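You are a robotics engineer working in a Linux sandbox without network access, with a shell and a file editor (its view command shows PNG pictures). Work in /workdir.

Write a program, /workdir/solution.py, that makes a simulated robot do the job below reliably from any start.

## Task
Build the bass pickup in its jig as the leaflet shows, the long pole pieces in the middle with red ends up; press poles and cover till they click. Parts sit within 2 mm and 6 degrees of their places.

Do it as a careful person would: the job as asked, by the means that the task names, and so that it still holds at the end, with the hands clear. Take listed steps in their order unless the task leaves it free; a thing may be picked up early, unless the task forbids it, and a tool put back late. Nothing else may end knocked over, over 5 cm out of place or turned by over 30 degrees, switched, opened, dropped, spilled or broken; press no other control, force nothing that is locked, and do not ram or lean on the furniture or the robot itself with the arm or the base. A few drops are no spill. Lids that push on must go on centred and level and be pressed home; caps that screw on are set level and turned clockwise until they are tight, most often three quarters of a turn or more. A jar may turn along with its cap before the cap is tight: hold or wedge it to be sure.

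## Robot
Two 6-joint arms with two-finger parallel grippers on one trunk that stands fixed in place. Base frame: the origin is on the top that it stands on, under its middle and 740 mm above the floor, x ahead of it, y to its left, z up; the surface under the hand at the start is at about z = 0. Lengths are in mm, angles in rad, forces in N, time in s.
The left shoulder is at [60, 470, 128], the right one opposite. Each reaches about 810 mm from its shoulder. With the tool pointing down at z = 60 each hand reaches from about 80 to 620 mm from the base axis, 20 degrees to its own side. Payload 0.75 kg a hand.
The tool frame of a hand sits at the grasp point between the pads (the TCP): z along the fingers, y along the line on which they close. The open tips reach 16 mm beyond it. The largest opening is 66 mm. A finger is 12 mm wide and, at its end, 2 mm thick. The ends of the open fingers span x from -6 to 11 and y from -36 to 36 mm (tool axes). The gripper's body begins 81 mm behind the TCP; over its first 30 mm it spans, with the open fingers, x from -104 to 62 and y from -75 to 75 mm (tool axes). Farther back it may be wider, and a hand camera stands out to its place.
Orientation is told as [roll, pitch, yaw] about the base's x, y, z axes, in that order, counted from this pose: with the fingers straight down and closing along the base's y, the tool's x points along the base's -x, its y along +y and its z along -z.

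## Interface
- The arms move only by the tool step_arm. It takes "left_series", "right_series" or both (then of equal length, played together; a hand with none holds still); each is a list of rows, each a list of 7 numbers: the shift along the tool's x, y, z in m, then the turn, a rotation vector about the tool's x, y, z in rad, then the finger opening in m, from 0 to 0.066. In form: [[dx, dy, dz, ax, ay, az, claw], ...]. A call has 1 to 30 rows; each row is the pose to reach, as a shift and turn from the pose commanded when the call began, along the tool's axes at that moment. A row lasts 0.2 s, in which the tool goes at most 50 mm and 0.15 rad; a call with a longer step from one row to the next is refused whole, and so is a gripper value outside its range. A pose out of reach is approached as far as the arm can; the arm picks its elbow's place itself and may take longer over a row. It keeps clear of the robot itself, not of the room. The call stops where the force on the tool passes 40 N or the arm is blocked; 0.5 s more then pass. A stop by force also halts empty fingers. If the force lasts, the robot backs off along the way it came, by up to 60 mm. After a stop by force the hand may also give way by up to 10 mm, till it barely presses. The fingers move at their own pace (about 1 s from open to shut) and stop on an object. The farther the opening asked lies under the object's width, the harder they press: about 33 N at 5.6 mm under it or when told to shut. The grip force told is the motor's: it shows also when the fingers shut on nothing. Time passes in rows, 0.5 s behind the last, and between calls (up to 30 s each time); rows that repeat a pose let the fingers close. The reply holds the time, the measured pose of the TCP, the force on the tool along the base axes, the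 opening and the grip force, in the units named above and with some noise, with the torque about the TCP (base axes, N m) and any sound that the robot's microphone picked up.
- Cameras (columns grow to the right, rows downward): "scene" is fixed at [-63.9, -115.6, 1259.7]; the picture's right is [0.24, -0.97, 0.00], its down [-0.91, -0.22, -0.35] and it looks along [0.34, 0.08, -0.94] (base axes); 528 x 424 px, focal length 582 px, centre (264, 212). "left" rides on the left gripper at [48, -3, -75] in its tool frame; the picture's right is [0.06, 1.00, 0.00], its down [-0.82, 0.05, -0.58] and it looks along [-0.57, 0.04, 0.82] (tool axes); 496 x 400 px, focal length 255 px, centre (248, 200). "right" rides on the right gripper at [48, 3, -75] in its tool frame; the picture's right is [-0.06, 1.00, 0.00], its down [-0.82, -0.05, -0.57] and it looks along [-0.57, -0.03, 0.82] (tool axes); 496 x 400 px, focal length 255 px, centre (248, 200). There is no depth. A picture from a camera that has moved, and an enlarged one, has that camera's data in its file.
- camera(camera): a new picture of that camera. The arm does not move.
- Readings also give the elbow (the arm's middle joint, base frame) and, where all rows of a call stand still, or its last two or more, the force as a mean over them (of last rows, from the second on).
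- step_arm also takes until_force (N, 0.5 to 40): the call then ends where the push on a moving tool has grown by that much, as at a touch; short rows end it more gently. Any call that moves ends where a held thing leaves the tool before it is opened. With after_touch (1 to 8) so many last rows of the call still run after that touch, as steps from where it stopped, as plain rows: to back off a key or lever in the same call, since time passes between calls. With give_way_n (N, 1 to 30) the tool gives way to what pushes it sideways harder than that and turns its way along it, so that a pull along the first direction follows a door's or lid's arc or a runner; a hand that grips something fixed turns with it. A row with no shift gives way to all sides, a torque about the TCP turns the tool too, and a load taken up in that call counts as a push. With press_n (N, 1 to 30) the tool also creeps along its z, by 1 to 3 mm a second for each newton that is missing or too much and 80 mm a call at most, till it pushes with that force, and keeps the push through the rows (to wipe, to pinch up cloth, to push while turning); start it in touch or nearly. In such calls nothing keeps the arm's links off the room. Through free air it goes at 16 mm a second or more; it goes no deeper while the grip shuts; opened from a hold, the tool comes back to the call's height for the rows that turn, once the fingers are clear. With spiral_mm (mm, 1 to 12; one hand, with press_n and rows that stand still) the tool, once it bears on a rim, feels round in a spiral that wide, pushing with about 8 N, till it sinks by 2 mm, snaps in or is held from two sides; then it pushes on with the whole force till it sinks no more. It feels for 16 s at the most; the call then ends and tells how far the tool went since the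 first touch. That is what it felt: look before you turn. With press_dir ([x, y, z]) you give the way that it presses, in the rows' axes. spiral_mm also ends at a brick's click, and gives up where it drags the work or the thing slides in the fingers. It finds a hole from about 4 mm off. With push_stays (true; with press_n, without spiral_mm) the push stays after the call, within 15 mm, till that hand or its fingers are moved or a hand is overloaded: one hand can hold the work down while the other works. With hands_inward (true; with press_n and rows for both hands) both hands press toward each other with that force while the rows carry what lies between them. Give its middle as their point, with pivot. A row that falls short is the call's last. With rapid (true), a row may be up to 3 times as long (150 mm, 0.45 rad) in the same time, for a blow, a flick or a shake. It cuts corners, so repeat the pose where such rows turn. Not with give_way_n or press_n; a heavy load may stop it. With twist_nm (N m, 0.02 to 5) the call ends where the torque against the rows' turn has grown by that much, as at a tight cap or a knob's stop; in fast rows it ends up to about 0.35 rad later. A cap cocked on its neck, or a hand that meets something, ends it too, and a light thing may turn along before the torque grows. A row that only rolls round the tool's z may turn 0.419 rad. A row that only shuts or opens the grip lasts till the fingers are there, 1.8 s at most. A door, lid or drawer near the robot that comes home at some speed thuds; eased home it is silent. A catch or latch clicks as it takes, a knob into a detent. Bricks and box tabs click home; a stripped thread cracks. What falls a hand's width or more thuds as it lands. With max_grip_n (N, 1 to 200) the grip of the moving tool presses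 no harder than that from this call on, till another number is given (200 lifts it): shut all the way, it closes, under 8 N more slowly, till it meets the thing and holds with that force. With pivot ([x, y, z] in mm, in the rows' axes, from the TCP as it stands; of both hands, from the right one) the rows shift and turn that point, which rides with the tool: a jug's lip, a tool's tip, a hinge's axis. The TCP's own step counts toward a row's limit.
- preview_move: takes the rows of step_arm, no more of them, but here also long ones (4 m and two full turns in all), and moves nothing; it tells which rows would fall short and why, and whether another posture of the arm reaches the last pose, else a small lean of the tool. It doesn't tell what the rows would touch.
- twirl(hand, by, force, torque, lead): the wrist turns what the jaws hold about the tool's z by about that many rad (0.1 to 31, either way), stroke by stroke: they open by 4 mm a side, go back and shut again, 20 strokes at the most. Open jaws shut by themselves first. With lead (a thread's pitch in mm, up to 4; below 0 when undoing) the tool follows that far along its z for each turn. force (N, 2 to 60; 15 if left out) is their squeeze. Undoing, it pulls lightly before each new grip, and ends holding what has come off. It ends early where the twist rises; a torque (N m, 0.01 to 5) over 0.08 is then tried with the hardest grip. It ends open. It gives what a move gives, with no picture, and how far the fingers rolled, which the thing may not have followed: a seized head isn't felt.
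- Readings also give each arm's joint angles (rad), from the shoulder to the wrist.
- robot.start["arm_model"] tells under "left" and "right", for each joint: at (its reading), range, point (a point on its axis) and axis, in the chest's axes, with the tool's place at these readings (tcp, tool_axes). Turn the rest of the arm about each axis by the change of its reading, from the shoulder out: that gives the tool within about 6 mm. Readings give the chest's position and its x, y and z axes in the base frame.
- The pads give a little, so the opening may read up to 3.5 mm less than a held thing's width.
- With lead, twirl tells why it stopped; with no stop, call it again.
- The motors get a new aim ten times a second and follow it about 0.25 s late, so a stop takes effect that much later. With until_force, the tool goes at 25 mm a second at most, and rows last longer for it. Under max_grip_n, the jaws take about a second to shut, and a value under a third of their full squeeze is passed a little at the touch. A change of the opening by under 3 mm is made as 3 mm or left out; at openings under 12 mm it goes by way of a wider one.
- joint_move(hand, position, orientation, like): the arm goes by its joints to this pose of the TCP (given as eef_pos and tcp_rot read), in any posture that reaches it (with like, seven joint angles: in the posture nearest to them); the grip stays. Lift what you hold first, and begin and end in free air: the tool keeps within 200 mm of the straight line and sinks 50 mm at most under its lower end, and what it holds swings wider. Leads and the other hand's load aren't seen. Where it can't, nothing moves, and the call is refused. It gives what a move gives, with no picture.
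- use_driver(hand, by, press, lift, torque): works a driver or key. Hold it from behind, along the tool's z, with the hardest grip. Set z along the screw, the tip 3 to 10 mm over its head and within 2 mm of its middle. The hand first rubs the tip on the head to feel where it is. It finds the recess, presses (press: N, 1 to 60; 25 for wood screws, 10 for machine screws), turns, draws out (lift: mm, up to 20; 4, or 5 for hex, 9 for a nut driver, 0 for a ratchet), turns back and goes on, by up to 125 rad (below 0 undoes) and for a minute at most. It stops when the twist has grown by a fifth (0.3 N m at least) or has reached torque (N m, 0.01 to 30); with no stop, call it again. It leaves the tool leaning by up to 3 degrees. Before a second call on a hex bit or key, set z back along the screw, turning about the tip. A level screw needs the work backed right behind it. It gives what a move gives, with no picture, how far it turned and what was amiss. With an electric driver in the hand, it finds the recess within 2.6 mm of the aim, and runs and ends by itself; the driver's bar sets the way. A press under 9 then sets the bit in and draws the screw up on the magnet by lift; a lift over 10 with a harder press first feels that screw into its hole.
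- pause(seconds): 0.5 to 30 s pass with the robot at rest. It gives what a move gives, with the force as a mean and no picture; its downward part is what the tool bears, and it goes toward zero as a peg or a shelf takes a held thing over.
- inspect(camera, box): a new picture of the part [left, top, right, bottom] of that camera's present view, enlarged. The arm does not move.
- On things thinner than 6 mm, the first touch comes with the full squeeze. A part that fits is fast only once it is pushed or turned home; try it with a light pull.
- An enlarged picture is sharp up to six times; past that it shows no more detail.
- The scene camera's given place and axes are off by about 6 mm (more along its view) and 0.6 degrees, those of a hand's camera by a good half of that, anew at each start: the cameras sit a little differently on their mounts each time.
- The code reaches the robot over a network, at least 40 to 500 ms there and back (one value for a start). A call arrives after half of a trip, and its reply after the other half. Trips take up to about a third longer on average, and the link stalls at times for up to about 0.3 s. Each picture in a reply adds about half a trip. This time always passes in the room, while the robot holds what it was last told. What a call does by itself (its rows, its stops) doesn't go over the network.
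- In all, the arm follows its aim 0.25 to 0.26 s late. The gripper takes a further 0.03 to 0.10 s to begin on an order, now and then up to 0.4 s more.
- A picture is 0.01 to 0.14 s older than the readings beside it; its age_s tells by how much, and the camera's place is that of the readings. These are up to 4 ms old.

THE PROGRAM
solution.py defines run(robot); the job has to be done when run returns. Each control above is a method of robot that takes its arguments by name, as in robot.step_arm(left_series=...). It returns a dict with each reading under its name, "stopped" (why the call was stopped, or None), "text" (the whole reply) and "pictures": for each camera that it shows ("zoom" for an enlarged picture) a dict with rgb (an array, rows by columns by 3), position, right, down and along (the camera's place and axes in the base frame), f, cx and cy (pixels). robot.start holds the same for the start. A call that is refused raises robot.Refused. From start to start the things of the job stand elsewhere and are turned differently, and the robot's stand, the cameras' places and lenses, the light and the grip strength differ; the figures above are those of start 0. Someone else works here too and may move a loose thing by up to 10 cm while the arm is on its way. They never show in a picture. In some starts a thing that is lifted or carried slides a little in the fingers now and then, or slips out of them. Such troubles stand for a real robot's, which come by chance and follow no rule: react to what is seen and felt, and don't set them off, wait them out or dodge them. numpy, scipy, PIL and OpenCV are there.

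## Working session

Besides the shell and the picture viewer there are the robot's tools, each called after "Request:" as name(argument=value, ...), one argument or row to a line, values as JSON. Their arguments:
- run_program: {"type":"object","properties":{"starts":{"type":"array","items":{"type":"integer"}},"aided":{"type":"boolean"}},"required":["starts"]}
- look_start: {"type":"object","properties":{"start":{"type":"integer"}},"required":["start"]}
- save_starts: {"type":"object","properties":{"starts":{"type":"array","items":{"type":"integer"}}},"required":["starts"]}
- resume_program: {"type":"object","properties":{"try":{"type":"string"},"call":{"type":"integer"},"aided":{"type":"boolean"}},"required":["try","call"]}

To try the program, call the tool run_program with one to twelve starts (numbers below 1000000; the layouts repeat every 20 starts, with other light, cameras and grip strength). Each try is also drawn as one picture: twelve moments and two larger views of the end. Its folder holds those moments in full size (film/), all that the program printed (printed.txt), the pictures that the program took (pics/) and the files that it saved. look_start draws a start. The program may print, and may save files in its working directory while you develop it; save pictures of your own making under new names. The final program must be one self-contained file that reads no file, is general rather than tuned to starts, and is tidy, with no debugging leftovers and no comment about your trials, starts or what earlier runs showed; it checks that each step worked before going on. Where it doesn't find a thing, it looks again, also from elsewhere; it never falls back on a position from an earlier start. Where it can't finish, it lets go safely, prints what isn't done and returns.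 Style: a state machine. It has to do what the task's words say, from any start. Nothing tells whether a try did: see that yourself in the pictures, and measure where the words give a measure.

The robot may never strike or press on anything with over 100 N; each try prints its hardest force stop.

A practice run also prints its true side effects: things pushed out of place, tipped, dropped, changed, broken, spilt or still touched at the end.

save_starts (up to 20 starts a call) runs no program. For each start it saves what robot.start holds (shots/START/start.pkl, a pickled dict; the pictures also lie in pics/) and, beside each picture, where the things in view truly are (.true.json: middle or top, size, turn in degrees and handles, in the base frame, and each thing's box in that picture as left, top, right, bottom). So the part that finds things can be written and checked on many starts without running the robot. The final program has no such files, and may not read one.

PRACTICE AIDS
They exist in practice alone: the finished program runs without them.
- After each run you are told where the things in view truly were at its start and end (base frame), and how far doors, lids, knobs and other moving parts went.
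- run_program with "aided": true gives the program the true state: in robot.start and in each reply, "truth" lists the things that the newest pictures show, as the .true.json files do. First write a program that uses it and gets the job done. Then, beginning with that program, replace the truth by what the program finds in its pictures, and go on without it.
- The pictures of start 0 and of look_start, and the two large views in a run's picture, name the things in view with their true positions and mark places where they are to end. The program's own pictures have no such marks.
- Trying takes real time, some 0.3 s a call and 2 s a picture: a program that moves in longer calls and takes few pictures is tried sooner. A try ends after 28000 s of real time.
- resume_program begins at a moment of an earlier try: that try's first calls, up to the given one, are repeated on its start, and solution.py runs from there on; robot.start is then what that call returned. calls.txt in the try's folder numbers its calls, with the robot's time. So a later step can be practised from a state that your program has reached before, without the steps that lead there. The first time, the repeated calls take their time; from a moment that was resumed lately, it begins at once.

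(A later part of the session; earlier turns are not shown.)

```bash
cd /workdir && cat src/a_math.py src/b_vision.py
```

```text
"""Builds the bass pickup in its jig: long poles, short poles, coils, cover.

The arms' readings are off by millimetres and degrees, so every step is aimed
with the hand cameras: known edges (baseplate, mat grid, parts, fingertips) are
fitted to enlarged pictures.  Lengths are in mm, in the robot's base frame.
"""
import re
from itertools import product

import cv2
import numpy as np
from scipy.spatial.transform import Rotation

UP = np.array([0.0, 0.0, 1.0])
DOWN_POSE = np.diag([-1.0, 1.0, -1.0])

# The kit.  Heights are over the table; the plate's frame has y along its length.
MAT_Z, JIG_Z, FLOOR_Z, PLATE_Z = 12.0, 26.0, 28.0, 32.5
GRID, GRID_PHASE = 20.0, 14.0
HOLE_R, POLE_R, CHAMFER, CAP = 4.97, 4.74, 1.19, 3.76
ROWS, PITCHES = (-12.5, 12.5), (-28.5, -9.5, 9.5, 28.5)
HOLES = [(x, y) for x in ROWS for y in PITCHES]
# What the board is made up of, from the top down: middle, half size, height.
CLAMPS, JIG = ((0, 0), (26, 66), PLATE_Z), ((0, 0), (44, 74), JIG_Z)
RACK, MAT = ((35, 173), (65, 65), 22.0), ((20, 0), (140, 260), MAT_Z)
BLOCKS = (CLAMPS, JIG, RACK, MAT)
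LEAFLET = (192.0, 0.65)  # Its foot's x, and how it leans back.
SURVEY = [(30, 180), (0, 0), (100, -110), (-100, -170), (110, 60), (10, -200), (-100, 60), (-90, 220),
          (130, 200), (-10, -310), (-190, -160), (0, 310), (-190, 80), (-190, -310), (120, -280)]
YARD = [(-80, 200), (-80, 140), (-80, 80), (-80, 0), (100, 40), (100, -60), (0, -140), (-60, -200), (80, -180)]
# Where a pole is aimed at its first and further tries: across, and toward the hand.
AIMS = [(0, 0.6), (0, 1.1), (0, 0.2), (0.6, 0.6), (-0.6, 0.6), (0, -0.4)]

# Colour directions in which an edge is sought.
LIGHT = np.array([0.33, 0.34, 0.33])
YELLOW = np.array([0.5, 0.5, -1.0])
RED = np.array([1.0, -0.7, -0.3])

# Outline of a fingertip in the tool's axes, y counted from its inner face.
FINGER = np.array([[10.0, 7.69, 3.0], [7.35, 1.59, 16.67], [7.55, -0.03, 16.05],
                   [-2.35, -0.1, 15.95], [-9.69, 1.94, -4.0]])
TIP = np.array([2.6, 0.0, 16.0])
PALM = np.array([[x, y, -81.0] for x in (-104, 62) for y in (-75, -35, 0, 35, 75)])
FREE_VIEW = np.array([-0.22, 0.0, 0.975])
OPEN = 66.0
POLE_GRIP = 13.5
LEANS = (-0.56, 1.06)  # How far the tool can lean close over the mat.
SAG = 3.0
FREE_LAG = 15.0
STIFFNESS = np.array([280, 280, 450, 100, 100, 100]) * 1e3  # N mm to the rad
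RISING = np.array([0, 0.022, 0.007, -0.002, 0.005, 0])  # How far the joints trail as the tool rises.
SHOULDER_PLAY = 0.012
BENT_ELBOW = 0.28
STEERING = 0.65
SHOW = False  # dbg


def turn(vector):
    return Rotation.from_rotvec(np.array(vector, float)).as_matrix()


def turn_of(matrix):
    return Rotation.from_matrix(matrix).as_rotvec()


def orthonormal(matrix):
    u, _, v = np.linalg.svd(np.array(matrix, float))
    return u @ v


def unit(vector):
    vector = np.asarray(vector, float)
    return vector / np.maximum(np.linalg.norm(vector, axis=-1, keepdims=True), 1e-12)


def wrap(angle, period=2 * np.pi):
    return (angle + period / 2) % period - period / 2


def heading(vector):
    return float(np.arctan2(vector[1], vector[0]))


def tool_axes(yaw, lean=0.0):
    """Fingers down, the camera looking toward yaw, the tips leaning that way too."""
    return turn(yaw * UP) @ turn([0, -lean, 0]) @ DOWN_POSE


class Pose:
    """A rigid placement: axes R and origin p."""

    def __init__(self, R=None, p=(0, 0, 0)):
        self.R = np.eye(3) if R is None else np.array(R, float)
        self.p = np.array(p, float)

    def __call__(self, points):
        return np.asarray(points, float) @ self.R.T + self.p

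    def __matmul__(self, other):
        return Pose(self.R @ other.R, self(other.p))

    def inverse(self):
        return Pose(self.R.T, -self.R.T @ self.p)

    def shifted(self, shift):
        return Pose(self.R, self.p + shift)

    @property
    def yaw(self):
        return heading(self.R[:, 0])

    @property
    def tilt(self):
        return float(np.arccos(np.clip(self.R[2, 2], -1, 1)))


def level(yaw, p):
    return Pose(turn(yaw * UP), p)


def about(point, vector):
    """A turn about a point."""
    R = turn(vector)
    return Pose(R, point - R @ point)
class View:
    """A picture with the best known pose of its camera."""

    def __init__(self, picture, pose=None):
        self.rgb = np.asarray(picture["rgb"])[..., :3].astype(np.float32)
        self.soft = cv2.GaussianBlur(self.rgb, (0, 0), 1.0)
        self.f = float(picture["f"])
        self.centre = np.array([picture["cx"], picture["cy"]], float) - 0.5
        self.size = np.array(self.rgb.shape[1::-1])
        self.pose = pose or given_pose(picture)
        self.hidden = np.zeros(self.rgb.shape[:2], np.uint8)

    def project(self, points):
        x = (np.asarray(points, float) - self.pose.p) @ self.pose.R
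        return self.f * x[..., :2] / np.maximum(x[..., 2:], 1.0) + self.centre

    def rays(self, pixels):
        pixels = np.asarray(pixels, float)
        x = np.concatenate([(pixels - self.centre) / self.f, np.ones_like(pixels[..., :1])], -1)
        return unit(x @ self.pose.R.T)

    def on_plane(self, pixels, z):
        rays = self.rays(pixels)
        return self.pose.p + rays * (z - self.pose.p[2]) / np.minimum(rays[..., 2:], -1e-3)

    def scale(self, point):
        """Pixels to the mm at that point."""
        return self.f / max(float((point - self.pose.p) @ self.pose.R[:, 2]), 1.0)

    def sample(self, image, pixels, how=cv2.INTER_LINEAR):
        flat = np.clip(np.asarray(pixels, np.float32).reshape(-1, 2), -1e4, 1e4)
        count, width = len(flat), 512
        flat = np.vstack([flat, np.zeros((-count % width or width, 2), np.float32)])
        out = cv2.remap(image, flat.reshape(-1, width, 2), None, how,
                        borderMode=cv2.BORDER_REPLICATE)
        out = out.reshape(len(flat), -1)[:count]
        return out.reshape(np.shape(pixels)[:-1] + image.shape[2:])

    def sees(self, pixels, margin=3):
        inside = np.all((pixels > margin) & (pixels < self.size - 1 - margin), -1)
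        return inside & (self.sample(self.hidden, pixels, cv2.INTER_NEAREST) == 0)

    def hide(self, points, grow=3):
        """Marks the outline of a convex thing as hiding what lies behind it."""
        hull = cv2.convexHull(np.clip(self.project(points), -5e3, 5e3).astype(np.int32))
        cv2.fillConvexPoly(self.hidden, hull, 1)
        if grow:
            cv2.polylines(self.hidden, [hull], True, 1, 2 * int(grow))

    def from_above(self, centre, half, res):
        """The level plane through centre as a map; also where it is seen, and its places."""
        x = centre[0] + np.arange(-half[0], half[0], 1 / res)
        y = centre[1] + np.arange(-half[1], half[1], 1 / res)
        places = np.stack(np.broadcast_arrays(x[None], y[:, None], centre[2]), -1)
        pixels = self.project(places)
        blur = 0.4 * self.scale(np.asarray(centre, float)) / res
        image = cv2.GaussianBlur(self.rgb, (0, 0), float(np.clip(blur, 0.5, 4)))
        return self.sample(image, pixels), self.sees(pixels, 1), places


def given_pose(picture):
    axes = np.array([picture["right"], picture["down"], picture["along"]], float).T
    return Pose(orthonormal(axes), picture["position"])


def tint(rgb, direction):
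    """How far the colour lies that way, whatever the brightness."""
    return np.log(rgb + 10.0) @ direction


def blueness(rgb):
    return np.log(rgb[..., 2] + 10.0) - np.log(rgb[..., 0] + 10.0)


# An edge is an array of samples: place, direction along it, direction across it.

def line(a, b, across, step=2.0):
    a, b = np.array(a, float), np.array(b, float)
    n = max(2, int(np.linalg.norm(b - a) / step))
    places = a + (b - a) * ((np.arange(n) + 0.5) / n)[:, None]
    return np.hstack([places, np.tile(unit(b - a), (n, 1)), np.tile(across, (n, 1))])


def circle(centre, radius, n=24, middle=0.0, span=2 * np.pi):
    a = middle + span * ((np.arange(n) + 0.5) / n - 0.5)
    out = np.stack([np.cos(a), np.sin(a), 0 * a], 1)
    return np.hstack([np.array(centre, float) + radius * out, np.cross(UP, out), out])


def rectangle(a, b, z, corner=1.5, step=2.0):
    sides = [line([s * a, corner - b, z], [s * a, b - corner, z], [s, 0, 0], step) for s in (1, -1)]
    ends = [line([corner - a, s * b, z], [a - corner, s * b, z], [0, s, 0], step) for s in (1, -1)]
    return np.vstack(sides + ends)


def facing(edge, eye):
    """Cosine between each sample's outward direction and the level way to the eye."""
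    return np.sum(unit((eye - edge[:, :3]) * [1, 1, 0]) * edge[:, 6:], 1)


def placed(edge, pose):
    return np.hstack([pose(edge[:, :3]), edge[:, 3:6] @ pose.R.T, edge[:, 6:] @ pose.R.T])


def profiles(view, edge, reach):
    """Colours across each sample of an edge, reach pixels to either side."""
    pixels = view.project(edge[:, :3])
    along = unit(view.project(edge[:, :3] + 0.1 * edge[:, 3:6]) - pixels)
    across = np.stack([-along[:, 1], along[:, 0]], 1)
    outward = view.project(edge[:, :3] + 0.1 * edge[:, 6:]) - pixels
    across *= np.where(np.sum(across * outward, 1) < 0, -1, 1)[:, None]
    row = pixels[:, None] + np.arange(-reach, reach + 1.0)[None, :, None] * across[:, None]
    colours = sum(view.sample(view.soft, row + k * along[:, None]) for k in (-2, 0, 2)) / 3
    return pixels, across, colours


def find_edge(view, edge, colour, reach):
    """Seeks each sample's edge nearby; gives its pixel, normal and strength (0: none).

    colour is the way the colour changes outward, "any" or "grid" (a light line on blue).
    """
    pixels, across, colours = profiles(view, edge, reach + 4)
    light = colours @ LIGHT
    if isinstance(colour, str) and colour == "grid":
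        score = light[:, 3:-3] - np.maximum(light[:, :-6], light[:, 6:])
        score = score * (blueness(colours).min(1) > 0.1)[:, None]
    else:
        change = (colours[:, 4:-2] - colours[:, 2:-4]) / 2
        score = np.linalg.norm(change, axis=2) / 1.7 if isinstance(colour, str) else change @ colour
    steps = np.arange(-reach - 1, reach + 2.0)
    relative = score / (light[:, 3:-3] + 25)
    peak = (score[:, 1:-1] >= score[:, :-2]) & (score[:, 1:-1] >= score[:, 2:])
    near = 1 - 0.5 * (steps[1:-1] / (reach + 1)) ** 2
    k = np.argmax(relative[:, 1:-1] * peak * near, 1) + 1
    i = np.arange(len(k))
    a, b, c = score[i, k - 1], score[i, k], score[i, k + 1]
    offset = steps[k] + np.clip(0.5 * (a - c) / np.minimum(a - 2 * b + c, -1e-6), -0.5, 0.5)
    found = pixels + offset[:, None] * across
    good = peak[i, k - 1] & (relative[i, k] > 0.012) & (b > 0.9) & view.sees(found)
    return found, across, np.where(good, relative[i, k], 0.0)


def fit(views, model, pose, loose, reach, pivot=None):
    """Moves a model's pose till its edges lie on those of the views.

    model(eye) lists (edge, colour) in its own frame as seen from eye.  loose is the
    doubt in the pose: three turns and three shifts, in the model's axes, about pivot.
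    reach is how far edges are sought at first, in mm.  Gives the pose and, for each
    edge, how many of its samples were met and how many were in sight.
    """
    pivot = np.zeros(3) if pivot is None else np.asarray(pivot, float)
    prior = np.diag(1 / np.asarray(loose, float) ** 2)
    start, x = pose, np.zeros(6)
    models = [model(pose.inverse()(view.pose.p)) for view in views]
    scales = [view.scale(pose(pivot)) for view in views]
    rounds = 2 + max(0, int(np.ceil(np.log(max(reach * max(scales), 2) / 2) / np.log(1.6))))
    for k in range(rounds):
        marks = []
        for view, edges, scale in zip(views, models, scales):
            pixels = int(max(2, round(reach * scale / 1.6 ** k)))
            for number, (edge, colour) in enumerate(edges):
                edge = edge[view.sees(view.project(pose(edge[:, :3])))]
                if len(edge):
                    found = find_edge(view, placed(edge, pose), colour, pixels)
                    marks.append((view, number, edge[:, :3], *found, pixels))
        for _ in range(4):
            H, g = prior.copy(), -prior @ x
            for view, _, points, found, across, strength, pixels in marks:
                miss = np.sum((found - view.project(pose(points))) * across, 1)
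                cam = (pose(points) - view.pose.p) @ view.pose.R
                depth = np.maximum(cam[:, 2:], 1.0)
                slope = np.hstack([across, -np.sum(across * cam[:, :2], 1)[:, None] / depth])
                slope = view.f / depth * slope @ view.pose.R.T @ start.R
                J = np.hstack([np.cross((points - pivot) @ turn(x[:3]).T, slope), slope])
                spread = max(0.5, pixels / 4)
                w = np.minimum(strength / 0.04, 1) / (1 + (miss / spread) ** 2) / (2 * spread) ** 2
                H += J.T @ (J * w[:, None])
                g += J.T @ (w * miss)
            x += np.linalg.solve(H, g)
            pose = start @ Pose(turn(x[:3]), pivot + x[3:] - turn(x[:3]) @ pivot)
    tally = np.zeros((len(models[0]), 2), int)
    for view, number, points, found, across, strength, _ in marks:
        miss = np.sum((found - view.project(pose(points))) * across, 1)
        tally[number] += [np.sum((strength > 0) & (np.abs(miss) < 1.2)), len(points)]
    return pose, tally


def likeliest(view, edges, poses, width=2.0):
    """The one of many poses that lays the edges on the clearest changes of colour."""
    R, p = np.array([pose.R for pose in poses]), np.array([pose.p for pose in poses])
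    score = np.zeros(len(poses))
    for edge, colour in edges:
        points = np.einsum("nij,mj->nmi", R, edge[::2, :3]) + p[:, None]
        pixels = view.project(points)
        along = unit(view.project(points + 0.1 * np.einsum("nij,mj->nmi", R, edge[::2, 3:6])) - pixels)
        across = width * along[..., ::-1] * [-1, 1]
        a, b = view.sample(view.soft, pixels + across), view.sample(view.soft, pixels - across)
        change = np.linalg.norm(a - b, axis=-1) / ((a + b) @ LIGHT / 2 + 25)
        score += np.where(view.sees(pixels), np.minimum(change, 0.25), 0.08).sum(1)
    return poses[int(np.argmax(score))]


def share(tally):
    met, sought = np.reshape(tally, (-1, 2)).sum(0)
    return met / max(sought, 1)


def match(image, seen, paint, half, res, count=1, step=6):
    """Best matches of a painted pattern in a map: (score, row, column, yaw) each."""
    image = np.where(seen, image, np.median(image[seen])).astype(np.float32)
    n = int(np.hypot(*half) * res) + 1
    image = cv2.copyMakeBorder(image, n, n, n, n, cv2.BORDER_REPLICATE)
    y, x = np.mgrid[-n:n + 1, -n:n + 1] / res
    best, yaws = np.full(seen.shape, -1.0), np.zeros(seen.shape)
    for yaw in np.radians(np.arange(0, 180, step)):
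        u, v = x * np.cos(yaw) + y * np.sin(yaw), y * np.cos(yaw) - x * np.sin(yaw)
        inside = ((np.abs(u) < half[0]) & (np.abs(v) < half[1])).astype(np.float32)
        pattern = cv2.GaussianBlur(paint(u, v).astype(np.float32), (0, 0), 1.2 * res)
        pattern = (pattern - pattern[inside > 0].mean()) * inside
        total, squares, product = (cv2.matchTemplate(a, b, cv2.TM_CCORR) for a, b in (
            (image, inside), (image * image, inside), (image, pattern)))
        spread = np.maximum(squares - total ** 2 / inside.sum(), 0) + 0.03 ** 2 * inside.sum()
        score = product / np.sqrt(spread * np.sum(pattern ** 2))
        yaws[score > best] = yaw
        best = np.maximum(best, score)
    best[~seen] = -1
    found = []
    for _ in range(count):
        row, column = np.unravel_index(np.argmax(best), best.shape)
        found.append((float(best[row, column]), row, column, yaws[row, column]))
        cv2.circle(best, (int(column), int(row)), int(min(half) * res * 1.2), -1, -1)
    return found


def spots(u, v, places, radius):
    return np.any([np.hypot(u - x, v - y) < radius for x, y in places], 0)


def box(u, v, a, b):
    return (np.abs(u) < a) & (np.abs(v) < b)
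```

```bash
cd /workdir && cat src/c_parts.py
```

```text
def finger_edges(gap):
    outer, corner, near, far, root = FINGER
    edges = []
    for s in (1, -1):
        side = lambda point: (point + [0, gap / 2, 0]) * [1, s, 1]
        edges += [line(side(outer), side(corner + 0.08 * (outer - corner)), UP, 0.7),
                  line(side(near + 0.08 * (far - near)), side(far + 0.08 * (near - far)),
                       [0, -s, 0], 0.7),
                  line(side(far + 0.08 * (root - far)), side(root), [0, -s, 0], 1.0)]
    return np.vstack(edges)


def finger_bodies(gap):
    """Points whose hull covers each finger as its own camera sees it."""
    outer, corner, near, far, root = FINGER
    points = np.vstack([FINGER, corner + 3 * (outer - corner), far + 3.2 * (root - far),
                        [[14, 60, -24], [-20, 60, -45], [14, 38, -6]]])
    return [(points + [0, gap / 2, 0]) * [1, s, 1] for s in (1, -1)]


def camera_error(view, gap):
    """What moves the hand camera from its given to its true place; the view is in tool axes."""
    edge = finger_edges(gap)
    light = np.log(view.soft @ LIGHT + 10).astype(np.float32)
    steps = np.meshgrid(np.arange(-12, 12.1, 0.6), np.arange(-12, 12.1, 0.6), np.arange(-14, 14.1, 1.4))
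    shifts = np.stack(steps, -1).reshape(-1, 1, 3) @ view.pose.R.T
    outer, inner = (view.sample(light, view.project(edge[::4, :3] + s * edge[::4, 6:] + shifts))
                    for s in (0.7, -0.7))
    shift = shifts[np.argmax(np.clip(outer - inner, -0.3, 0.3).mean(1)), 0]
    pose, tally = fit([view], lambda eye: [(edge, LIGHT)], Pose(p=shift), [0.008] * 3 + [5] * 3, 1.0, TIP)
    return pose.inverse(), share(tally)


def paint_plate(u, v):
    brass = (box(u, v, 28, 48) & ~box(u, v, 25, 45)) | (box(u, v, 12, 58) & ~box(u, v, 25, 45))
    return 1.0 * (brass | spots(u, v, HOLES, 4.6)) - 0.8 * ~box(u, v, 44, 74)


def plate_edges(eye, empty=HOLES):
    top, foot = rectangle(24.92, 44.9, PLATE_Z), rectangle(24.92, 44.9, FLOOR_Z)
    near = facing(top, eye) > 0
    sides = np.vstack([top[~near], foot[near]])
    rims = [np.zeros((0, 9))]
    for x, y in empty:
        rim, floor = circle([x, y, PLATE_Z], HOLE_R), circle([x, y, FLOOR_Z], HOLE_R)
        if eye[2] - PLATE_Z > 0.62 * np.hypot(eye[0] - x, eye[1] - y):
            rims += [rim[facing(rim, eye) > 0.45], floor[facing(floor, eye) < -0.6]]
    return [(sides, YELLOW), (np.vstack(rims), -YELLOW)]


def grid_lines(axis, around, half):
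    """The mat's lines that cross one axis of the plate's frame, near a point."""
    edges = []
    first = np.ceil((around[axis] - half - GRID_PHASE) / GRID) * GRID + GRID_PHASE
    for at in np.arange(first, around[axis] + half, GRID):
        ends = np.full((2, 3), MAT_Z)
        ends[:, axis], ends[:, 1 - axis] = at, around[1 - axis] + np.array([-half, half])
        edge = line(*ends, np.eye(3)[axis], 4.0)
        edges.append(edge[np.abs(wrap(edge[:, 1 - axis] - GRID_PHASE, GRID)) > 2])
    return np.vstack(edges)


def on_mat(view, edge, pose):
    """The samples of an edge that show in blue surroundings."""
    pixels = view.project(pose(edge[:, :3]))
    blue = cv2.erode((blueness(view.soft) > 0.12).astype(np.uint8), np.ones((7, 7), np.uint8))
    return edge[view.sees(pixels) & (view.sample(blue, pixels, cv2.INTER_NEAREST) > 0)]


def grid_phase(view, board, around, half=70.0):
    """Where the mat's lines lie in the board's axes as this view tells."""
    steps = np.arange(-half, half, 0.5)
    points = np.stack(np.broadcast_arrays(around[0] + steps[None], around[1] + steps[:, None], MAT_Z), -1)
    pixels = view.project(board(points))
    colours = view.sample(view.soft, pixels)
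    blue = ((blueness(colours) > 0.12) & view.sees(pixels)).astype(np.uint8)
    blue = cv2.erode(blue, np.ones((13, 13), np.uint8))
    light = np.log(colours @ LIGHT + 10).astype(np.float32)
    ridges = np.clip(light - cv2.blur(light, (11, 11)), 0, 0.1) * blue
    phase = []
    for axis in (0, 1):
        folded = ridges.sum(axis).reshape(-1, int(2 * GRID)).sum(0)
        folded = folded / (blue.sum(axis).reshape(-1, int(2 * GRID)).sum(0) + 50)
        folded = sum(np.roll(folded, k) for k in range(-2, 3))
        phase.append((around[axis] - half + 0.5 * np.argmax(folded)) % GRID)
    return np.array(phase)


def fit_board(view, board, landmarks, around, half, tilt, reach, least=0.2):
    """The board's pose as the baseplate and the mat round a point tell it, or None."""
    grid = [(on_mat(view, grid_lines(axis, around, half), board), "grid") for axis in (0, 1)]
    pose, tally = fit([view], lambda eye: landmarks(eye) + grid, board, [tilt] * 3 + [4, 4, 6], reach, around)
    plate = tally[:-2].sum(0)
    both_ways = all(share([plate, lines]) > 0.5 and plate[0] + lines[0] > 24 for lines in tally[-2:])
    good = both_ways and share(tally) > 0.6 and (plate[1] < 80 or share(plate) > least)
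    if not good: print(' no fix', tally.tolist(), note())  # dbg
    return pose if good else None


def track_board(view, board, landmarks):
    """The board's pose, from a guess that is off by less than half a square of the mat, or None."""
    spot = view.size * [0.5, 0.3]
    around = board.inverse()(view.on_plane(spot if view.rays(spot)[2] < -0.5 else spot * [1, 0], MAT_Z))
    pose = fit_board(view, board, landmarks, around, 130, 0.03, 3.0)
    if pose is None:
        guess = board @ Pose(p=[*wrap(grid_phase(view, board, around) - GRID_PHASE, GRID), 0])
        pose = fit_board(view, guess, landmarks, around, 130, 0.03, 4.5)
    close = pose is not None and np.abs(board.inverse()(pose(around)) - around)[:2].max() < GRID / 2
    return pose if close else None


def find_board(view, around, landmarks):
    """The board's pose, with its baseplate anywhere near a place, or None."""
    res, middle = 0.7, PLATE_Z * UP
    image, seen, places = view.from_above([around[0], around[1], PLATE_Z - 2], (200, 260), res)
    if seen.sum() < 5000:
        return None
    for score, row, column, yaw in match(tint(image, YELLOW), seen, paint_plate, (50, 80), res, 2):
        if score > 0.35:
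            pose = level(wrap(yaw, np.pi), places[row, column] * [1, 1, 0])
            pose = fit([view], landmarks, pose, [0.05] * 3 + [8, 8, 15], 4.0, middle)[0]
            for half in (85, 150):
                pose = pose and fit_board(view, pose, landmarks, middle, half, 0.08, 3.5, 0.5)
            if pose is not None:
                return pose
    return None


class Pole:
    """A pole piece.  Its origin is under its foot, z along it."""

    width, half, stroke, zoom = 2 * POLE_R, (POLE_R, POLE_R), PLATE_Z - FLOOR_Z, 4.5
    clearances, entry, usual_spot = (8.0, 4.5, 2.0), (2.2, 3.2), (30, 180)

    def __init__(self, name, height, flat, red, bloom):
        """bloom is how much nearer than it is its bright end makes it look."""
        self.name, self.height, self.flat, self.red, self.bloom = name, height, flat, red, bloom
        self.top = height * UP
        self.body = np.vstack([circle(z * UP, POLE_R, 12)[:, :3] for z in (0, height)])

    def end(self, z, outward, eye):
        """The near and the far rim of one end, as far as an eye sees them."""
        slope = outward * (eye[2] - z) / max(np.hypot(*eye[:2]), 1e-3)
        rim = (z * UP, self.flat) if slope > -0.7 else ((z - outward * CHAMFER) * UP, POLE_R)
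        far = circle(z * UP, self.flat, 16, heading(eye) + np.pi, 1.7 if slope < 1.2 else 3.4)
        return circle(*rim, 22, heading(eye), 2.4), far if slope > 0.3 else far[:0]

    def edges(self, eye, lowest=0.0):
        """What an eye sees of it from that height up: its top, collar, sides and foot."""
        toward, away = heading(eye), max(np.hypot(*eye[:2]), 1e-3)
        near, far = self.end(self.height, 1, eye)
        collar = circle(self.top - (CAP if self.red else CHAMFER) * UP, POLE_R - 0.03, 24, toward, 2.4)
        outs = [turn((toward + s * np.arccos(min(POLE_R / away, 1.0))) * UP)[:, 0] for s in (1, -1)]
        sides = [line(POLE_R * out + (lowest + 2) * UP, POLE_R * out + self.top - 4 * UP, out, 0.7)
                 for out in outs]
        foot = np.vstack(self.end(0.0, -1, eye))
        return [(near, "any"), (far, "any"), (collar, -RED if self.red else "any"),
                (np.vstack(sides), "any"), (foot[:0] if lowest else foot, "any")]

    def fitted(self, view, guess, loose, reach, lowest=0.0):
        pose, tally = fit([view], lambda eye: self.edges(eye, lowest), guess, loose, reach, self.top)
        if loose[-1] > 1:
            pose = pose.shifted(self.bloom * unit(pose(self.top) - view.pose.p))
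        return pose, tally

    def either_way(self, held):
        """The pose in the hand; a plain pole's top is whichever end lies toward the palm."""
        return held @ about(self.top / 2, [0, np.pi, 0]) if held.R[2, 2] > 0 and not self.red else held

    def in_hand(self, view, start, closing, rock=0.2, lowest=0.0):
        """Its pose between the fingers, or None.  There it can only slide and rock."""
        eye, axis = start.inverse()(view.pose.p), start.R.T @ closing
        ray = unit(eye - self.top)
        rocked = [about(self.top, a * axis) for a in np.arange(-rock, rock + 0.01, 0.025)]
        best, met = None, 0.0
        for depth in (0, -4, 4):
            tries = [start @ pose.shifted(b * np.cross(axis, ray) + c * axis + depth * ray) for pose in rocked
                     for b in np.arange(-4 - 8 * rock, 4 + 8 * rock, 0.35) for c in (-0.7, 0, 0.7)]
            pose = likeliest(view, self.edges(eye, lowest), tries)
            pose, tally = self.fitted(view, pose, [0.03, 0.03, 1e-4, 3, 3, 3], 0.6, lowest)
            if share(tally) < 0.7: print('  held tally', depth, tally.tolist(), note())  # dbg
            if share(tally) > met and (share(tally[:2]) > 0.7 if lowest else tally[-1, 0] >= 8):
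                best, met = pose, share(tally)
            if met > 0.85:
                break
        return best if met > (0.7 if lowest else 0.65) else None

    def standing(self, view, foot, doubt, lowest=10.0, loose=(0.003, 2.0, 0.3)):
        """Its pose, upright with its foot near a place, or None.  loose: in tilt, aside, in height."""
        steps = np.arange(-doubt, doubt + 0.1, 0.35)
        tries = [Pose(p=foot + [x, y, 0]) for x in steps for y in steps]
        pose = likeliest(view, self.edges(view.pose.p - foot, lowest), tries)
        tilt, aside, up = loose
        pose, tally = self.fitted(view, pose, [tilt, tilt, 1e-4, aside, aside, up], 0.6, lowest)
        if SHOW: print('  standing tally', tally.tolist(), note())  # dbg
        clear = share(tally[:3]) > 0.7 and tally[:3, 0].sum() >= 30
        return pose if clear and is_red(view, pose(self.top)) == self.red else None

    def laid(self, middle, along):
        """Its pose when it lies with its top toward along."""
        across = unit(np.cross(along, UP))
        return Pose(np.array([np.cross(across, along), across, along]).T, middle - along * self.height / 2)

    def lying(self, view, point, height, doubt, yaws):
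        """Its pose, lying with that height of its axis near a point, or None."""
        steps, tries = np.arange(-doubt, doubt + 0.1, 1.0), []
        for yaw in yaws:
            along = turn(yaw * UP)[:, 0]
            across = unit(np.cross(along, view.pose.p - point))
            axes = np.array([np.cross(across, along), across, along]).T
            tries += [Pose(axes, point + [x, y, 0] - height * along) for x in steps for y in steps]
        pose = likeliest(view, self.edges(self.top / 2 + [200, 0, 0]), tries, 0.7 * view.scale(point))
        for reach in (1.8, 0.8):
            pose, tally = self.fitted(view, pose, [0.15, 0.04, 1e-4, 1.5, 3, 0.99], reach)
        reds = [is_red(view, pose([POLE_R, 0, z])) for z in (2.5, self.height / 2, self.height - 2.5)]
        if SHOW: print('  lying tally', tally.tolist(), reds, note())  # dbg
        clear = min(share(tally[k]) for k in (0, 3, 4)) > 0.5 and share(tally) > 0.65
        good = clear and reds == [False, False, self.red]
        return self.laid(pose(self.top / 2), pose.R[:, 2]) if good else None

    def near(self, view, guess):
        """Its pose where it rests near a guess, or None."""
        if guess.tilt < 0.8:
            return self.standing(view, guess.p, 6.0, loose=(0.003, 2.0, 3.0))
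        yaws = heading(guess.R[:, 2]) + np.arange(-0.3, 0.31, 0.1)
        return self.lying(view, guess(self.top / 2), self.height / 2, 9.0, yaws)

    def sightings(self, view, board, around):
        """Places at which something like it shows in a wide view, the nearest to a point first."""
        points = [board(first_ground(board.inverse(), view, pixel, POLE_R))
                  for pixel, red in small_things(view, 25) if (red > 0.8) == self.red]
        points = [point for point in points if board.inverse()(point)[0] < LEAFLET[0]]
        return sorted(points, key=lambda point: np.linalg.norm(point - around))[:12]

    def close_up(self, hand, board, point):
        """Its pose, standing or lying, in an enlarged picture of a sighting, or None."""
        view = hand.look(point, 6)
        pixel = view.project(point)
        for height in (self.height - 1, self.height / 2):
            spot = first_ground(board.inverse(), view, pixel, height, RACK)
            pose = self.standing(view, board(spot) - height * UP, 3.5)
            if pose is not None:
                return pose
        marked = (self.height - 2, 3.0) if self.red else (self.height / 2, 8.0)
        return self.lying(view, point, *marked, np.arange(0, np.pi * (1 + self.red), 0.12))

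    def in_place(self, view, home):
        """Its pose at or over its place in the jig, or None."""
        for rise in (0.0, self.stroke):
            pose = self.standing(view, home(rise * UP), 1.5, 12, (0.02, 2.0, 2.0))
            if pose is not None:
                return pose
        return None


class Slab:
    """A coil or the cover: a block with holes.  Its origin is under its middle, y along it."""

    clearances, zoom = (5.0, 3.0, 1.5), 1.0

    def __init__(self, name, size, corner, lip, holes, hole_r, light, stroke, entry, bite, usual_spot):
        self.name, self.corner, self.lip, self.holes, self.hole_r = name, corner, lip, holes, hole_r
        self.light, self.stroke, self.entry, self.bite = light, stroke, entry, bite
        self.usual_spot = usual_spot
        self.width, self.length, self.height = size
        self.half, self.top = (self.width / 2, self.length / 2), self.height * UP
        self.body = np.array([[x, y, z] for x in (0.5, -0.5) for y in (0.5, -0.5) for z in (0, 1)]) * size

    def edges(self, eye):
        """The far side of its top, its near side, and the near rims of its holes."""
        top, lower = (rectangle(*self.half, self.height - z, self.corner, 1.0) for z in (0, self.lip))
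        near = facing(top, eye) > 0
        rims = np.vstack([circle([x, y, self.height], self.hole_r) for x, y in self.holes])
        sides = np.vstack([lower[near]] + [top[near]] * (self.lip > 5))
        return [(top[~near], "any"), (sides, "any"), (rims[facing(rims, eye) > -0.2], "any")]

    def paint(self, u, v):
        return box(v, u, *self.half) & ~spots(v, u, self.holes, self.hole_r)

    def fitted(self, view, guess, loose, reaches=()):
        """Its pose from a guess, or None.  The near side, with its many edges, is fitted last."""
        for reach in reaches:
            guess = fit([view], lambda eye: self.edges(eye)[::2], guess, loose, reach, self.top)[0]
        pose, tally = fit([view], self.edges, guess, loose, 1.2, self.top)
        if SHOW or share(tally) < 0.8: print('  slab tally', tally.tolist(), note())  # dbg
        clear = share(tally[:2]) > 0.65 and share(tally[2]) > 0.7 and tally[::2, 0].min() >= 15
        return pose if clear else None

    def either_way(self, held):
        return held

    def in_hand(self, view, start, closing, rock=0.2):
        """Its pose between the fingers, or None.  There it can only slide and rock."""
        tries = [start @ about(self.top, [a, 0, 0]).shifted([0, y, z]) for a in np.arange(-rock, rock, 0.03)
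                 for y in np.arange(-40 * rock, 40 * rock, 0.8) for z in np.arange(-6, 6.1, 1.5)]
        edges = [(edge[::2], colour) for edge, colour in self.edges(start.inverse()(view.pose.p))]
        pose = likeliest(view, edges, tries, 3.0)
        return self.fitted(view, pose, [0.1, 0.004, 0.02, 1.5, 3, 3])

    def near(self, view, guess):
        """Its pose where it rests near a guess, or None."""
        roll = 0.1 if self.lip > 5 else 0.03
        for rock in ([0, 0, 0], [0.2, 0, 0], [-0.2, 0, 0], [0, 2 * roll, 0], [0, -2 * roll, 0]):
            pose = self.fitted(view, guess @ about(self.top, rock), [0.1, roll, 0.1, 6, 6, 6], (4, 2.5))
            if pose is not None:
                return pose
        return None

    def sightings(self, view, board, around):
        """Level poses at which something like it shows in a wide view: on the mat, then on the jig."""
        poses = []
        for middle, floor, half in ((around, MAT_Z, (260, 260)), (board.p, 45.0, (90, 110))):
            image, seen, places = view.from_above([*middle[:2], floor + self.height], half, 0.6)
            if seen.sum() > 3000:
                shade = brightness(image) if self.light else dullness(image)
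                found = match(shade, seen, self.paint, np.add(self.half[::-1], 5), 0.6, half[0] // 85)
                poses += [level(yaw + np.pi / 2, places[row, column] - self.top)
                          for score, row, column, yaw in found if score > 0.5]
        return poses

    def close_up(self, hand, board, guess):
        """Its pose in an enlarged picture of a sighting, or None."""
        pose = self.near(hand.look(guess(self.top), 3.2), guess)
        return pose if pose is not None and -12 < pose.p[2] < 62 and pose.tilt < 0.6 else None

    def in_place(self, view, home):
        """Its pose at or over its place in the jig, or None.  The poles then fill its holes."""
        outline = lambda eye: [(self.edges(eye)[0][0], -LIGHT if self.light else LIGHT)]
        fits = [fit([view], outline, home.shifted(rise * UP), [0.03, 0.01, 0.005, 0.2, 0.2, 3], 1.2, self.top)
                for rise in np.arange(0, self.stroke + 2, 3.0)]
        pose, tally = max(fits, key=lambda fitted: share(fitted[1]))
        face = view.project(pose([[x * self.width, y, self.height] for x in (-0.36, 0.36) for y in (-19, 0, 19)]))
        light = np.median(brightness(view.sample(view.soft, face))) > np.median(brightness(view.soft))
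        if SHOW or share(tally) < 0.7: print('  in place tally', [t[0].tolist() for _, t in fits], light, note())  # dbg
        return pose if share(tally) > 0.55 and tally[0, 0] > 50 and light == self.light else None


def brightness(rgb):
    return np.log(rgb @ LIGHT + 10).astype(np.float32)


def dullness(rgb):
    """High where the colour is a dark neutral."""
    return np.exp(-((blueness(rgb) + 0.05) / 0.3) ** 2) * np.clip((170 - rgb @ LIGHT) / 50, 0, 1)


def is_red(view, point):
    return bool(tint(view.sample(view.soft, view.project(point)), RED) > 0.55)


def beside(block, points):
    """How far points of the board's frame are from a block, seen from above (inside: under 0)."""
    return np.max(np.abs(np.asarray(points)[..., :2] - block[0]) - block[1], -1)


def first_ground(to_board, view, pixel, above, without=None):
    """The point in the board's frame at which a pixel's ray is that far above what lies under it."""
    for block in BLOCKS:
        point = to_board(view.on_plane(pixel, block[2] + above))
        if block is not without and beside(block, point) < 0:
            return point
    return to_board(view.on_plane(pixel, above))


def small_things(view, z):
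    """Pole-sized patches that differ in hue from their surroundings: (pixel, redness) each."""
    scale = view.scale(view.on_plane(view.size * [0.5, 0.25], z))
    disc = cv2.getStructuringElement(cv2.MORPH_ELLIPSE, (2 * int(8.5 * scale) + 1,) * 2)
    yellow, red = (tint(view.soft, colour).astype(np.float32) for colour in (YELLOW, RED))
    masks = [cv2.morphologyEx(red, cv2.MORPH_TOPHAT, disc) > 0.5,
             cv2.morphologyEx(yellow, cv2.MORPH_BLACKHAT, disc) > 0.25,
             cv2.morphologyEx(yellow, cv2.MORPH_TOPHAT, disc) > 0.25]
    things = []
    for mask in masks:
        mask = (mask & (view.hidden == 0)).astype(np.uint8)
        mask = cv2.morphologyEx(mask, cv2.MORPH_OPEN, np.ones((int(3 * scale) + 1,) * 2, np.uint8))
        count, labels, stats, middles = cv2.connectedComponentsWithStats(mask)
        for k in range(1, count):
            size = stats[k, 2:] / view.scale(view.on_plane(middles[k], z)) ** np.array([1, 1, 2])
            fresh = all(np.linalg.norm(middles[k] - other[0]) > 7 * scale for other in things)
            if fresh and 22 < size[2] < 420 and size[:2].max() < 40 and view.rays(middles[k])[2] < -0.5:
                things.append((middles[k], np.percentile(red[labels == k], 85)))
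    return things


LONG = Pole("long pole", 26.0, flat=3.68, red=True, bloom=0.2)
SHORT = Pole("short pole", 22.0, flat=3.58, red=False, bloom=0.7)
COIL = Slab("coil", (23.85, 85.2, 12.0), corner=5.0, lip=1.1, holes=[(0.0, y) for y in PITCHES], hole_r=5.03,
            light=True, stroke=21.5, entry=(7.0, 12.5), bite=6.5, usual_spot=(100, -110))
COVER = Slab("cover", (56.0, 96.0, 19.0), corner=1.5, lip=19.0, holes=HOLES, hole_r=5.17,
             light=False, stroke=16.5, entry=(9.0, 14.5), bite=11.0, usual_spot=(-100, -170))

# The leaflet's steps: each part with its place in the baseplate's frame.
PLAN = ([(LONG, (x, y, FLOOR_Z)) for y in (-9.5, 9.5) for x in ROWS[::-1]]
        + [(SHORT, (x, y, FLOOR_Z)) for y in (-28.5, 28.5) for x in ROWS[::-1]]
        + [(COIL, (x, 0.0, PLATE_Z)) for x in ROWS[::-1]] + [(COVER, (0.0, 0.0, FLOOR_Z))])
```

```bash
cd /workdir && cat src/d_hand.py
```

```text
class Chain:
    """An arm's kinematics, from the model that the robot gives."""

    def __init__(self, start, side):
        model = start["arm_model"][side]
        chest = Pose(orthonormal(np.array(start["chest axes"]).T), start["chest position"])
        self.used = [i for i, axis in enumerate(model["axis"]) if np.linalg.norm(axis) > 0.5]
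        self.home = np.array(model["at"])[self.used]
        self.range = np.array(model["range"])[self.used]
        self.points = chest(np.array(model["point"])[self.used])
        self.axes = unit(np.array(model["axis"])[self.used]) @ chest.R.T
        self.tool = chest @ Pose(orthonormal(np.array(model["tool_axes"]).T), model["tcp"])

    def forward(self, q):
        pose, axes, points = Pose(), [], []
        turns = Rotation.from_rotvec(self.axes * (q - self.home)[:, None]).as_matrix()
        for axis, point, R in zip(self.axes, self.points, turns):
            axes.append(pose.R @ axis)
            points.append(pose(point))
            pose = pose @ Pose(R, point - R @ point)
        pose = pose @ self.tool
        return pose, np.vstack([np.cross(axes, pose.p - np.array(points)).T, np.transpose(axes)])

    def inverse(self, goal, q):
        """Joint angles for a pose, sought from q on, and whether they meet it."""
        q, weights = np.array(q, float), np.array([1, 1, 1, 200, 200, 200.0])
        for _ in range(60):
            pose, J = self.forward(q)
            miss = np.r_[goal.p - pose.p, turn_of(goal.R @ pose.R.T)] * weights
            if np.linalg.norm(miss) < 1e-3:
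                return q, True
            J = J * weights[:, None]
            step = np.linalg.solve(J.T @ J + 4 * np.eye(6), J.T @ miss)
            q += step * min(1, 0.35 / np.abs(step).max())
        return q, False


class Way:
    """The path on which a point of the tool comes down to its place at a goal pose.

    The last stretch follows axis.  Above it the path slants, which keeps the joints
    turning one way, out of their play.
    """

    def __init__(self, hand, goal, point, axis=UP, straight=0.0):
        self.goal, self.point, self.straight = goal, point, straight
        self.axis, self.out = axis / axis[2], hand.outward(goal(point))
        self.slant = 0.2 * self.out + 0.1 * np.cross(UP, self.out)

    def at(self, height):
        return self.goal(self.point) + height * self.axis + max(height - self.straight, 0) * self.slant


class Hand:
    """An arm with its camera.  pose is where the tool truly is, as far as is known."""

    def __init__(self, robot, side):
        self.robot, self.side = robot, side
        self.chain = Chain(robot.start, side)
        self.shoulder = self.chain.points[0]
        self.lens = robot.start["pictures"][side]
        self.given_mount = self.chain.tool.inverse() @ given_pose(self.lens)
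        self.mount = self.given_mount
        self.offsets, self.base, self.fixed_at = np.zeros(6), np.zeros(3), np.zeros(6)
        self.doubt = np.diag([0.04] * 6 + [15.0, 15.0, 4.0]) ** 2
        self.opening, self.lean = OPEN, 0.0
        self.clicks = 0
        self.adrift = False
        self.take(robot.start)
        self.command = Pose(DOWN_POSE, self.reading.p)

    # Readings

    def ask(self, control, **arguments):
        """Calls the robot, listening for clicks."""
        reply = control(**arguments)
        self.clicks += bool(re.search(r"heard:.*(snap|click)", reply["text"]))
        if 'heard' in reply['text']: print(' [%s %s]' % (re.search('heard.*', reply['text'])[0][:60], list(arguments)[0]), end=' ')  # dbg
        return reply

    def take(self, reply):
        self.reply = reply
        self.gap = reply[self.side + "_finger_gap"]
        self.force = np.array(reply[self.side + "_ft_force"])
        self.q = np.array(reply[self.side + "_joint angles"])[self.chain.used]
        axes = Rotation.from_euler("xyz", reply[self.side + "_tcp_rot"]).as_matrix()
        self.read(Pose(axes @ DOWN_POSE, reply[self.side + "_eef_pos"]))

    def read(self, reading):
        self.reading = reading
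        self.q = self.chain.inverse(reading, self.q)[0]
        self.pose = self.chain.forward(self.q + self.offsets)[0].shifted(self.base)

    def correct(self, pose):
        """Takes this as the tool's true pose.

        A Kalman filter puts the difference down to the joints' offsets and the arm's base.
        """
        self.doubt += (np.linalg.norm(self.q - self.fixed_at) + 0.3) * np.diag([0.002] * 6 + [1.0] * 3) ** 2
        self.fixed_at = self.q.copy()
        for _ in range(3):
            H = np.hstack([self.chain.forward(self.q + self.offsets)[1], np.eye(6, 3)])
            gain = self.doubt @ H.T @ np.linalg.inv(H @ self.doubt @ H.T)
            change = gain @ np.r_[pose.p - self.pose.p, turn_of(pose.R @ self.pose.R.T)]
            self.offsets, self.base = self.offsets + change[:6], self.base + change[6:]
            self.read(self.reading)
        self.doubt -= gain @ H @ self.doubt

    # Reach

    def outward(self, point):
        return unit((point - self.shoulder) * [1, 1, 0])

    def swing(self, pose):
        """The tool's yaw, counted on from straight out of the shoulder."""
        out = heading(self.outward(pose.p))
        return out + wrap(heading(np.cross(pose.R[:, 1], UP)) - out)

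    def solve(self, goal):
        """The true joint angles at a goal, or None where it is out of reach."""
        round_by = heading(self.outward(goal.p)) - heading(self.outward(self.chain.tool.p))
        seed = np.array([self.chain.home[0], 0.4, 1.2, 0.0, 1.2, self.chain.home[5]])
        seed[0] += round_by * np.sign(self.chain.axes[0, 2])
        seed[5] += (self.swing(goal) - round_by) * np.sign(self.chain.axes[5, 2])
        q, met = self.chain.inverse(goal.shifted(-self.base), seed)
        inside = np.all(np.abs(q - self.offsets - self.chain.range.mean(1))
                        < np.ptp(self.chain.range, axis=1) / 2 - 0.08)
        return q if met and inside and q[2] - self.offsets[2] > BENT_ELBOW else None

    def reaches(self, goal, above=75.0):
        out = self.outward(goal.p)
        return all(self.solve(goal.shifted((5 + 0.2 * z) * out + z * UP)) is not None for z in (0, above))

    # Moves

    def play(self, path):
        """Commands a list of poses, one a row.  Tells whether it ran to its end."""
        back = self.command.inverse()
        rows = [[float(x) for x in (*back(pose.p) / 1000, *turn_of(back.R @ pose.R).round(7),
                                    self.opening / 1000)] for pose in path]
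        self.take(self.ask(self.robot.step_arm, **{self.side + "_series": rows}))
        self.command = path[-1]
        off = self.command.inverse() @ self.reading
        if (self.reply["stopped"] or "out of reach" in self.reply["text"]
                or np.linalg.norm(off.p) > 60 or np.linalg.norm(turn_of(off.R)) > 0.14):
            print('  ADRIFT', self.reply["stopped"], [l for l in self.reply['text'].split('\n') if not l.startswith(('left_','right_','chest'))], off.p, note())  # dbg
            self.command, self.adrift = self.reading, True
            return False
        return True

    def anchor(self):
        """Commands a pose outright, a little higher and nearer: after a stop the last one isn't known."""
        aim = self.reading.shifted(15 * UP - 15 * self.outward(self.reading.p))
        angles = Rotation.from_matrix(aim.R @ DOWN_POSE).as_euler("xyz")
        try:
            self.take(self.ask(self.robot.joint_move, hand=self.side, position=aim.p.tolist(),
                               orientation=angles.tolist(), like=list(self.reply[self.side + "_joint angles"])))
        except self.robot.Refused:
            return
        self.command, self.adrift = aim, False

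    def travel(self, end, step=30.0, rest=0):
        start = self.command
        yaw = (self.swing(end) - self.swing(start)) * UP
        tilt, shift = turn_of(end.R @ (turn(yaw) @ start.R).T), end.p - start.p
        angle = np.linalg.norm(yaw) + np.linalg.norm(tilt)
        count = int(np.ceil(max(np.linalg.norm(shift) / step, angle / 0.14, 1)))
        path = [Pose(turn(s * tilt) @ turn(s * yaw) @ start.R, start.p + s * shift)
                for s in np.arange(1, count + 1) / count] + [end] * rest
        return all(self.play(path[k:k + 30]) for k in range(0, len(path), 30))

    def shift(self, by, step=30.0):
        return self.travel(self.command.shifted(by), step)

    def go(self, goal, rest=0):
        """Moves to within a centimetre or so of a true pose."""
        if self.adrift and self.pose.p[2] > 80:
            self.anchor()
        q = self.solve(goal)
        if q is None:
            aim = Pose(self.reading.R @ self.pose.R.T @ goal.R, goal.p + self.reading.p - self.pose.p)
        else:
            aim = self.chain.forward(q - self.offsets)[0]
        return self.travel(aim.shifted(SAG * UP), rest=rest)

    def grip(self, opening):
        self.opening = opening
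        self.play([self.command] * 2)

    def miss(self, way):
        """How far the point is beside its way, and how high on it."""
        height = (self.pose(way.point) - way.at(0))[2]
        return self.pose(way.point) - way.at(height), height

    def askew(self, way):
        return np.linalg.norm(turn_of(way.goal.R @ self.pose.R.T))

    def hover(self, way, height):
        """Comes to about that height on a way, from well above, so that the descent is steady."""
        self.go(way.goal.shifted(way.at(height + 46) - way.at(0)))
        self.lower(way, height + 12, 11.0)
        self.lower(way, height + 1, 4.5)

    def lower(self, way, height, step=2.5, firm=np.inf):
        """Steers down a way to that height in short steps.  Tells whether it got there.

        It gives up where the tool stays farther behind its command than it ever does in
        free air or, near the way's end, meets more than firm newtons.
        """
        for _ in range(60):
            aside, above = self.miss(way)
            if above < height + 0.2 * step:
                return True
            if self.reading.p[2] - self.command.p[2] > FREE_LAG or (above < 4 and self.force[2] > firm):
                break
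            drop = min(step, above - height + 0.3)
            move = way.at(above - drop) - way.at(above) - STEERING * aside
            twist = np.eye(3)
            if above > 14 and self.askew(way) > 0.012:
                twist = turn(STEERING * turn_of(way.goal.R @ self.pose.R.T))
            arm = self.pose.R @ way.point
            if not self.travel(Pose(twist @ self.command.R, self.command.p + move + arm - twist @ arm)):
                break
            if firm < 99 and above < 4: print('%.1f/%.0f' % (-self.miss(way)[1], self.force[2]), end=' ')  # dbg
        return False

    def push(self, point, posture, newtons):
        """Presses about that much harder, straight down at a point of the tool.

        The shoulder does the work; the other joints are kept to the posture, so that
        the point doesn't skate.
        """
        force = -newtons * UP
        torque = self.chain.forward(self.q)[1].T @ np.r_[force, np.cross(self.reading.R @ point, force)]
        aims = self.chain.inverse(self.command, self.q)[0] + torque / STIFFNESS
        shoulder = max(aims[1], self.q[1] + SHOULDER_PLAY)
        aims += STEERING * (posture - self.q)
        aims[1] = shoulder
        return self.play([self.chain.forward(aims)[0]])

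    def lift(self, height, straight=0.0):
        """Takes up the joints' play and raises the tool, the first stretch dead straight."""
        start = self.pose.p.copy()
        self.play([self.chain.forward(self.q - RISING)[0]])
        for _ in range(int(straight)):
            moved = self.pose.p - start
            if moved[2] > straight:
                break
            self.shift(3 * UP - 0.7 * moved * [1, 1, 0])
        self.shift((start + height * UP - self.pose.p) * [0.7, 0.7, 1], step=15)

    # Pictures

    def look(self, point=None, zoom=1.0):
        """A picture, enlarged round a point if one is given."""
        if point is None:
            picture = self.ask(self.robot.camera, camera=self.side)["pictures"][self.side]
        else:
            camera = View(self.lens, self.pose @ self.mount)
            size = np.round(camera.size / zoom)
            corner = np.round(np.clip(camera.project(point) - size / 2, 0, camera.size - size))
            frame = [int(x) for x in (*corner, *(corner + size))]
            picture = self.ask(self.robot.inspect, camera=self.side, box=frame)["pictures"]["zoom"]
        self.read(given_pose(picture) @ self.given_mount.inverse())
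        view = View(picture, self.pose @ self.mount)
        for finger in finger_bodies(self.gap):
            view.hide(self.pose(finger))
        return view

    def face(self, point, distance, yaw=None, lean=-0.15):
        """Goes where the camera has the point in its free view, leaning as little as it can."""
        yaw = heading(self.outward(point)) if yaw is None else yaw
        for lean in np.arange(lean, 0.9, 0.07):
            axes = tool_axes(yaw, lean)
            goal = Pose(axes, point - axes @ (self.mount.p + distance * FREE_VIEW))
            if self.reaches(goal, 10):
                return self.go(goal, rest=2)
        return False

    def find_own_camera(self):
        """Sets the camera's place on the hand from how it sees the open fingertips."""
        view = self.look(self.pose(TIP), 2)
        view.pose, view.hidden = self.given_mount, 0 * view.hidden
        error, met = camera_error(view, self.gap)
        if met > 0.75:
            self.mount = error @ self.given_mount
        return met > 0.75
```

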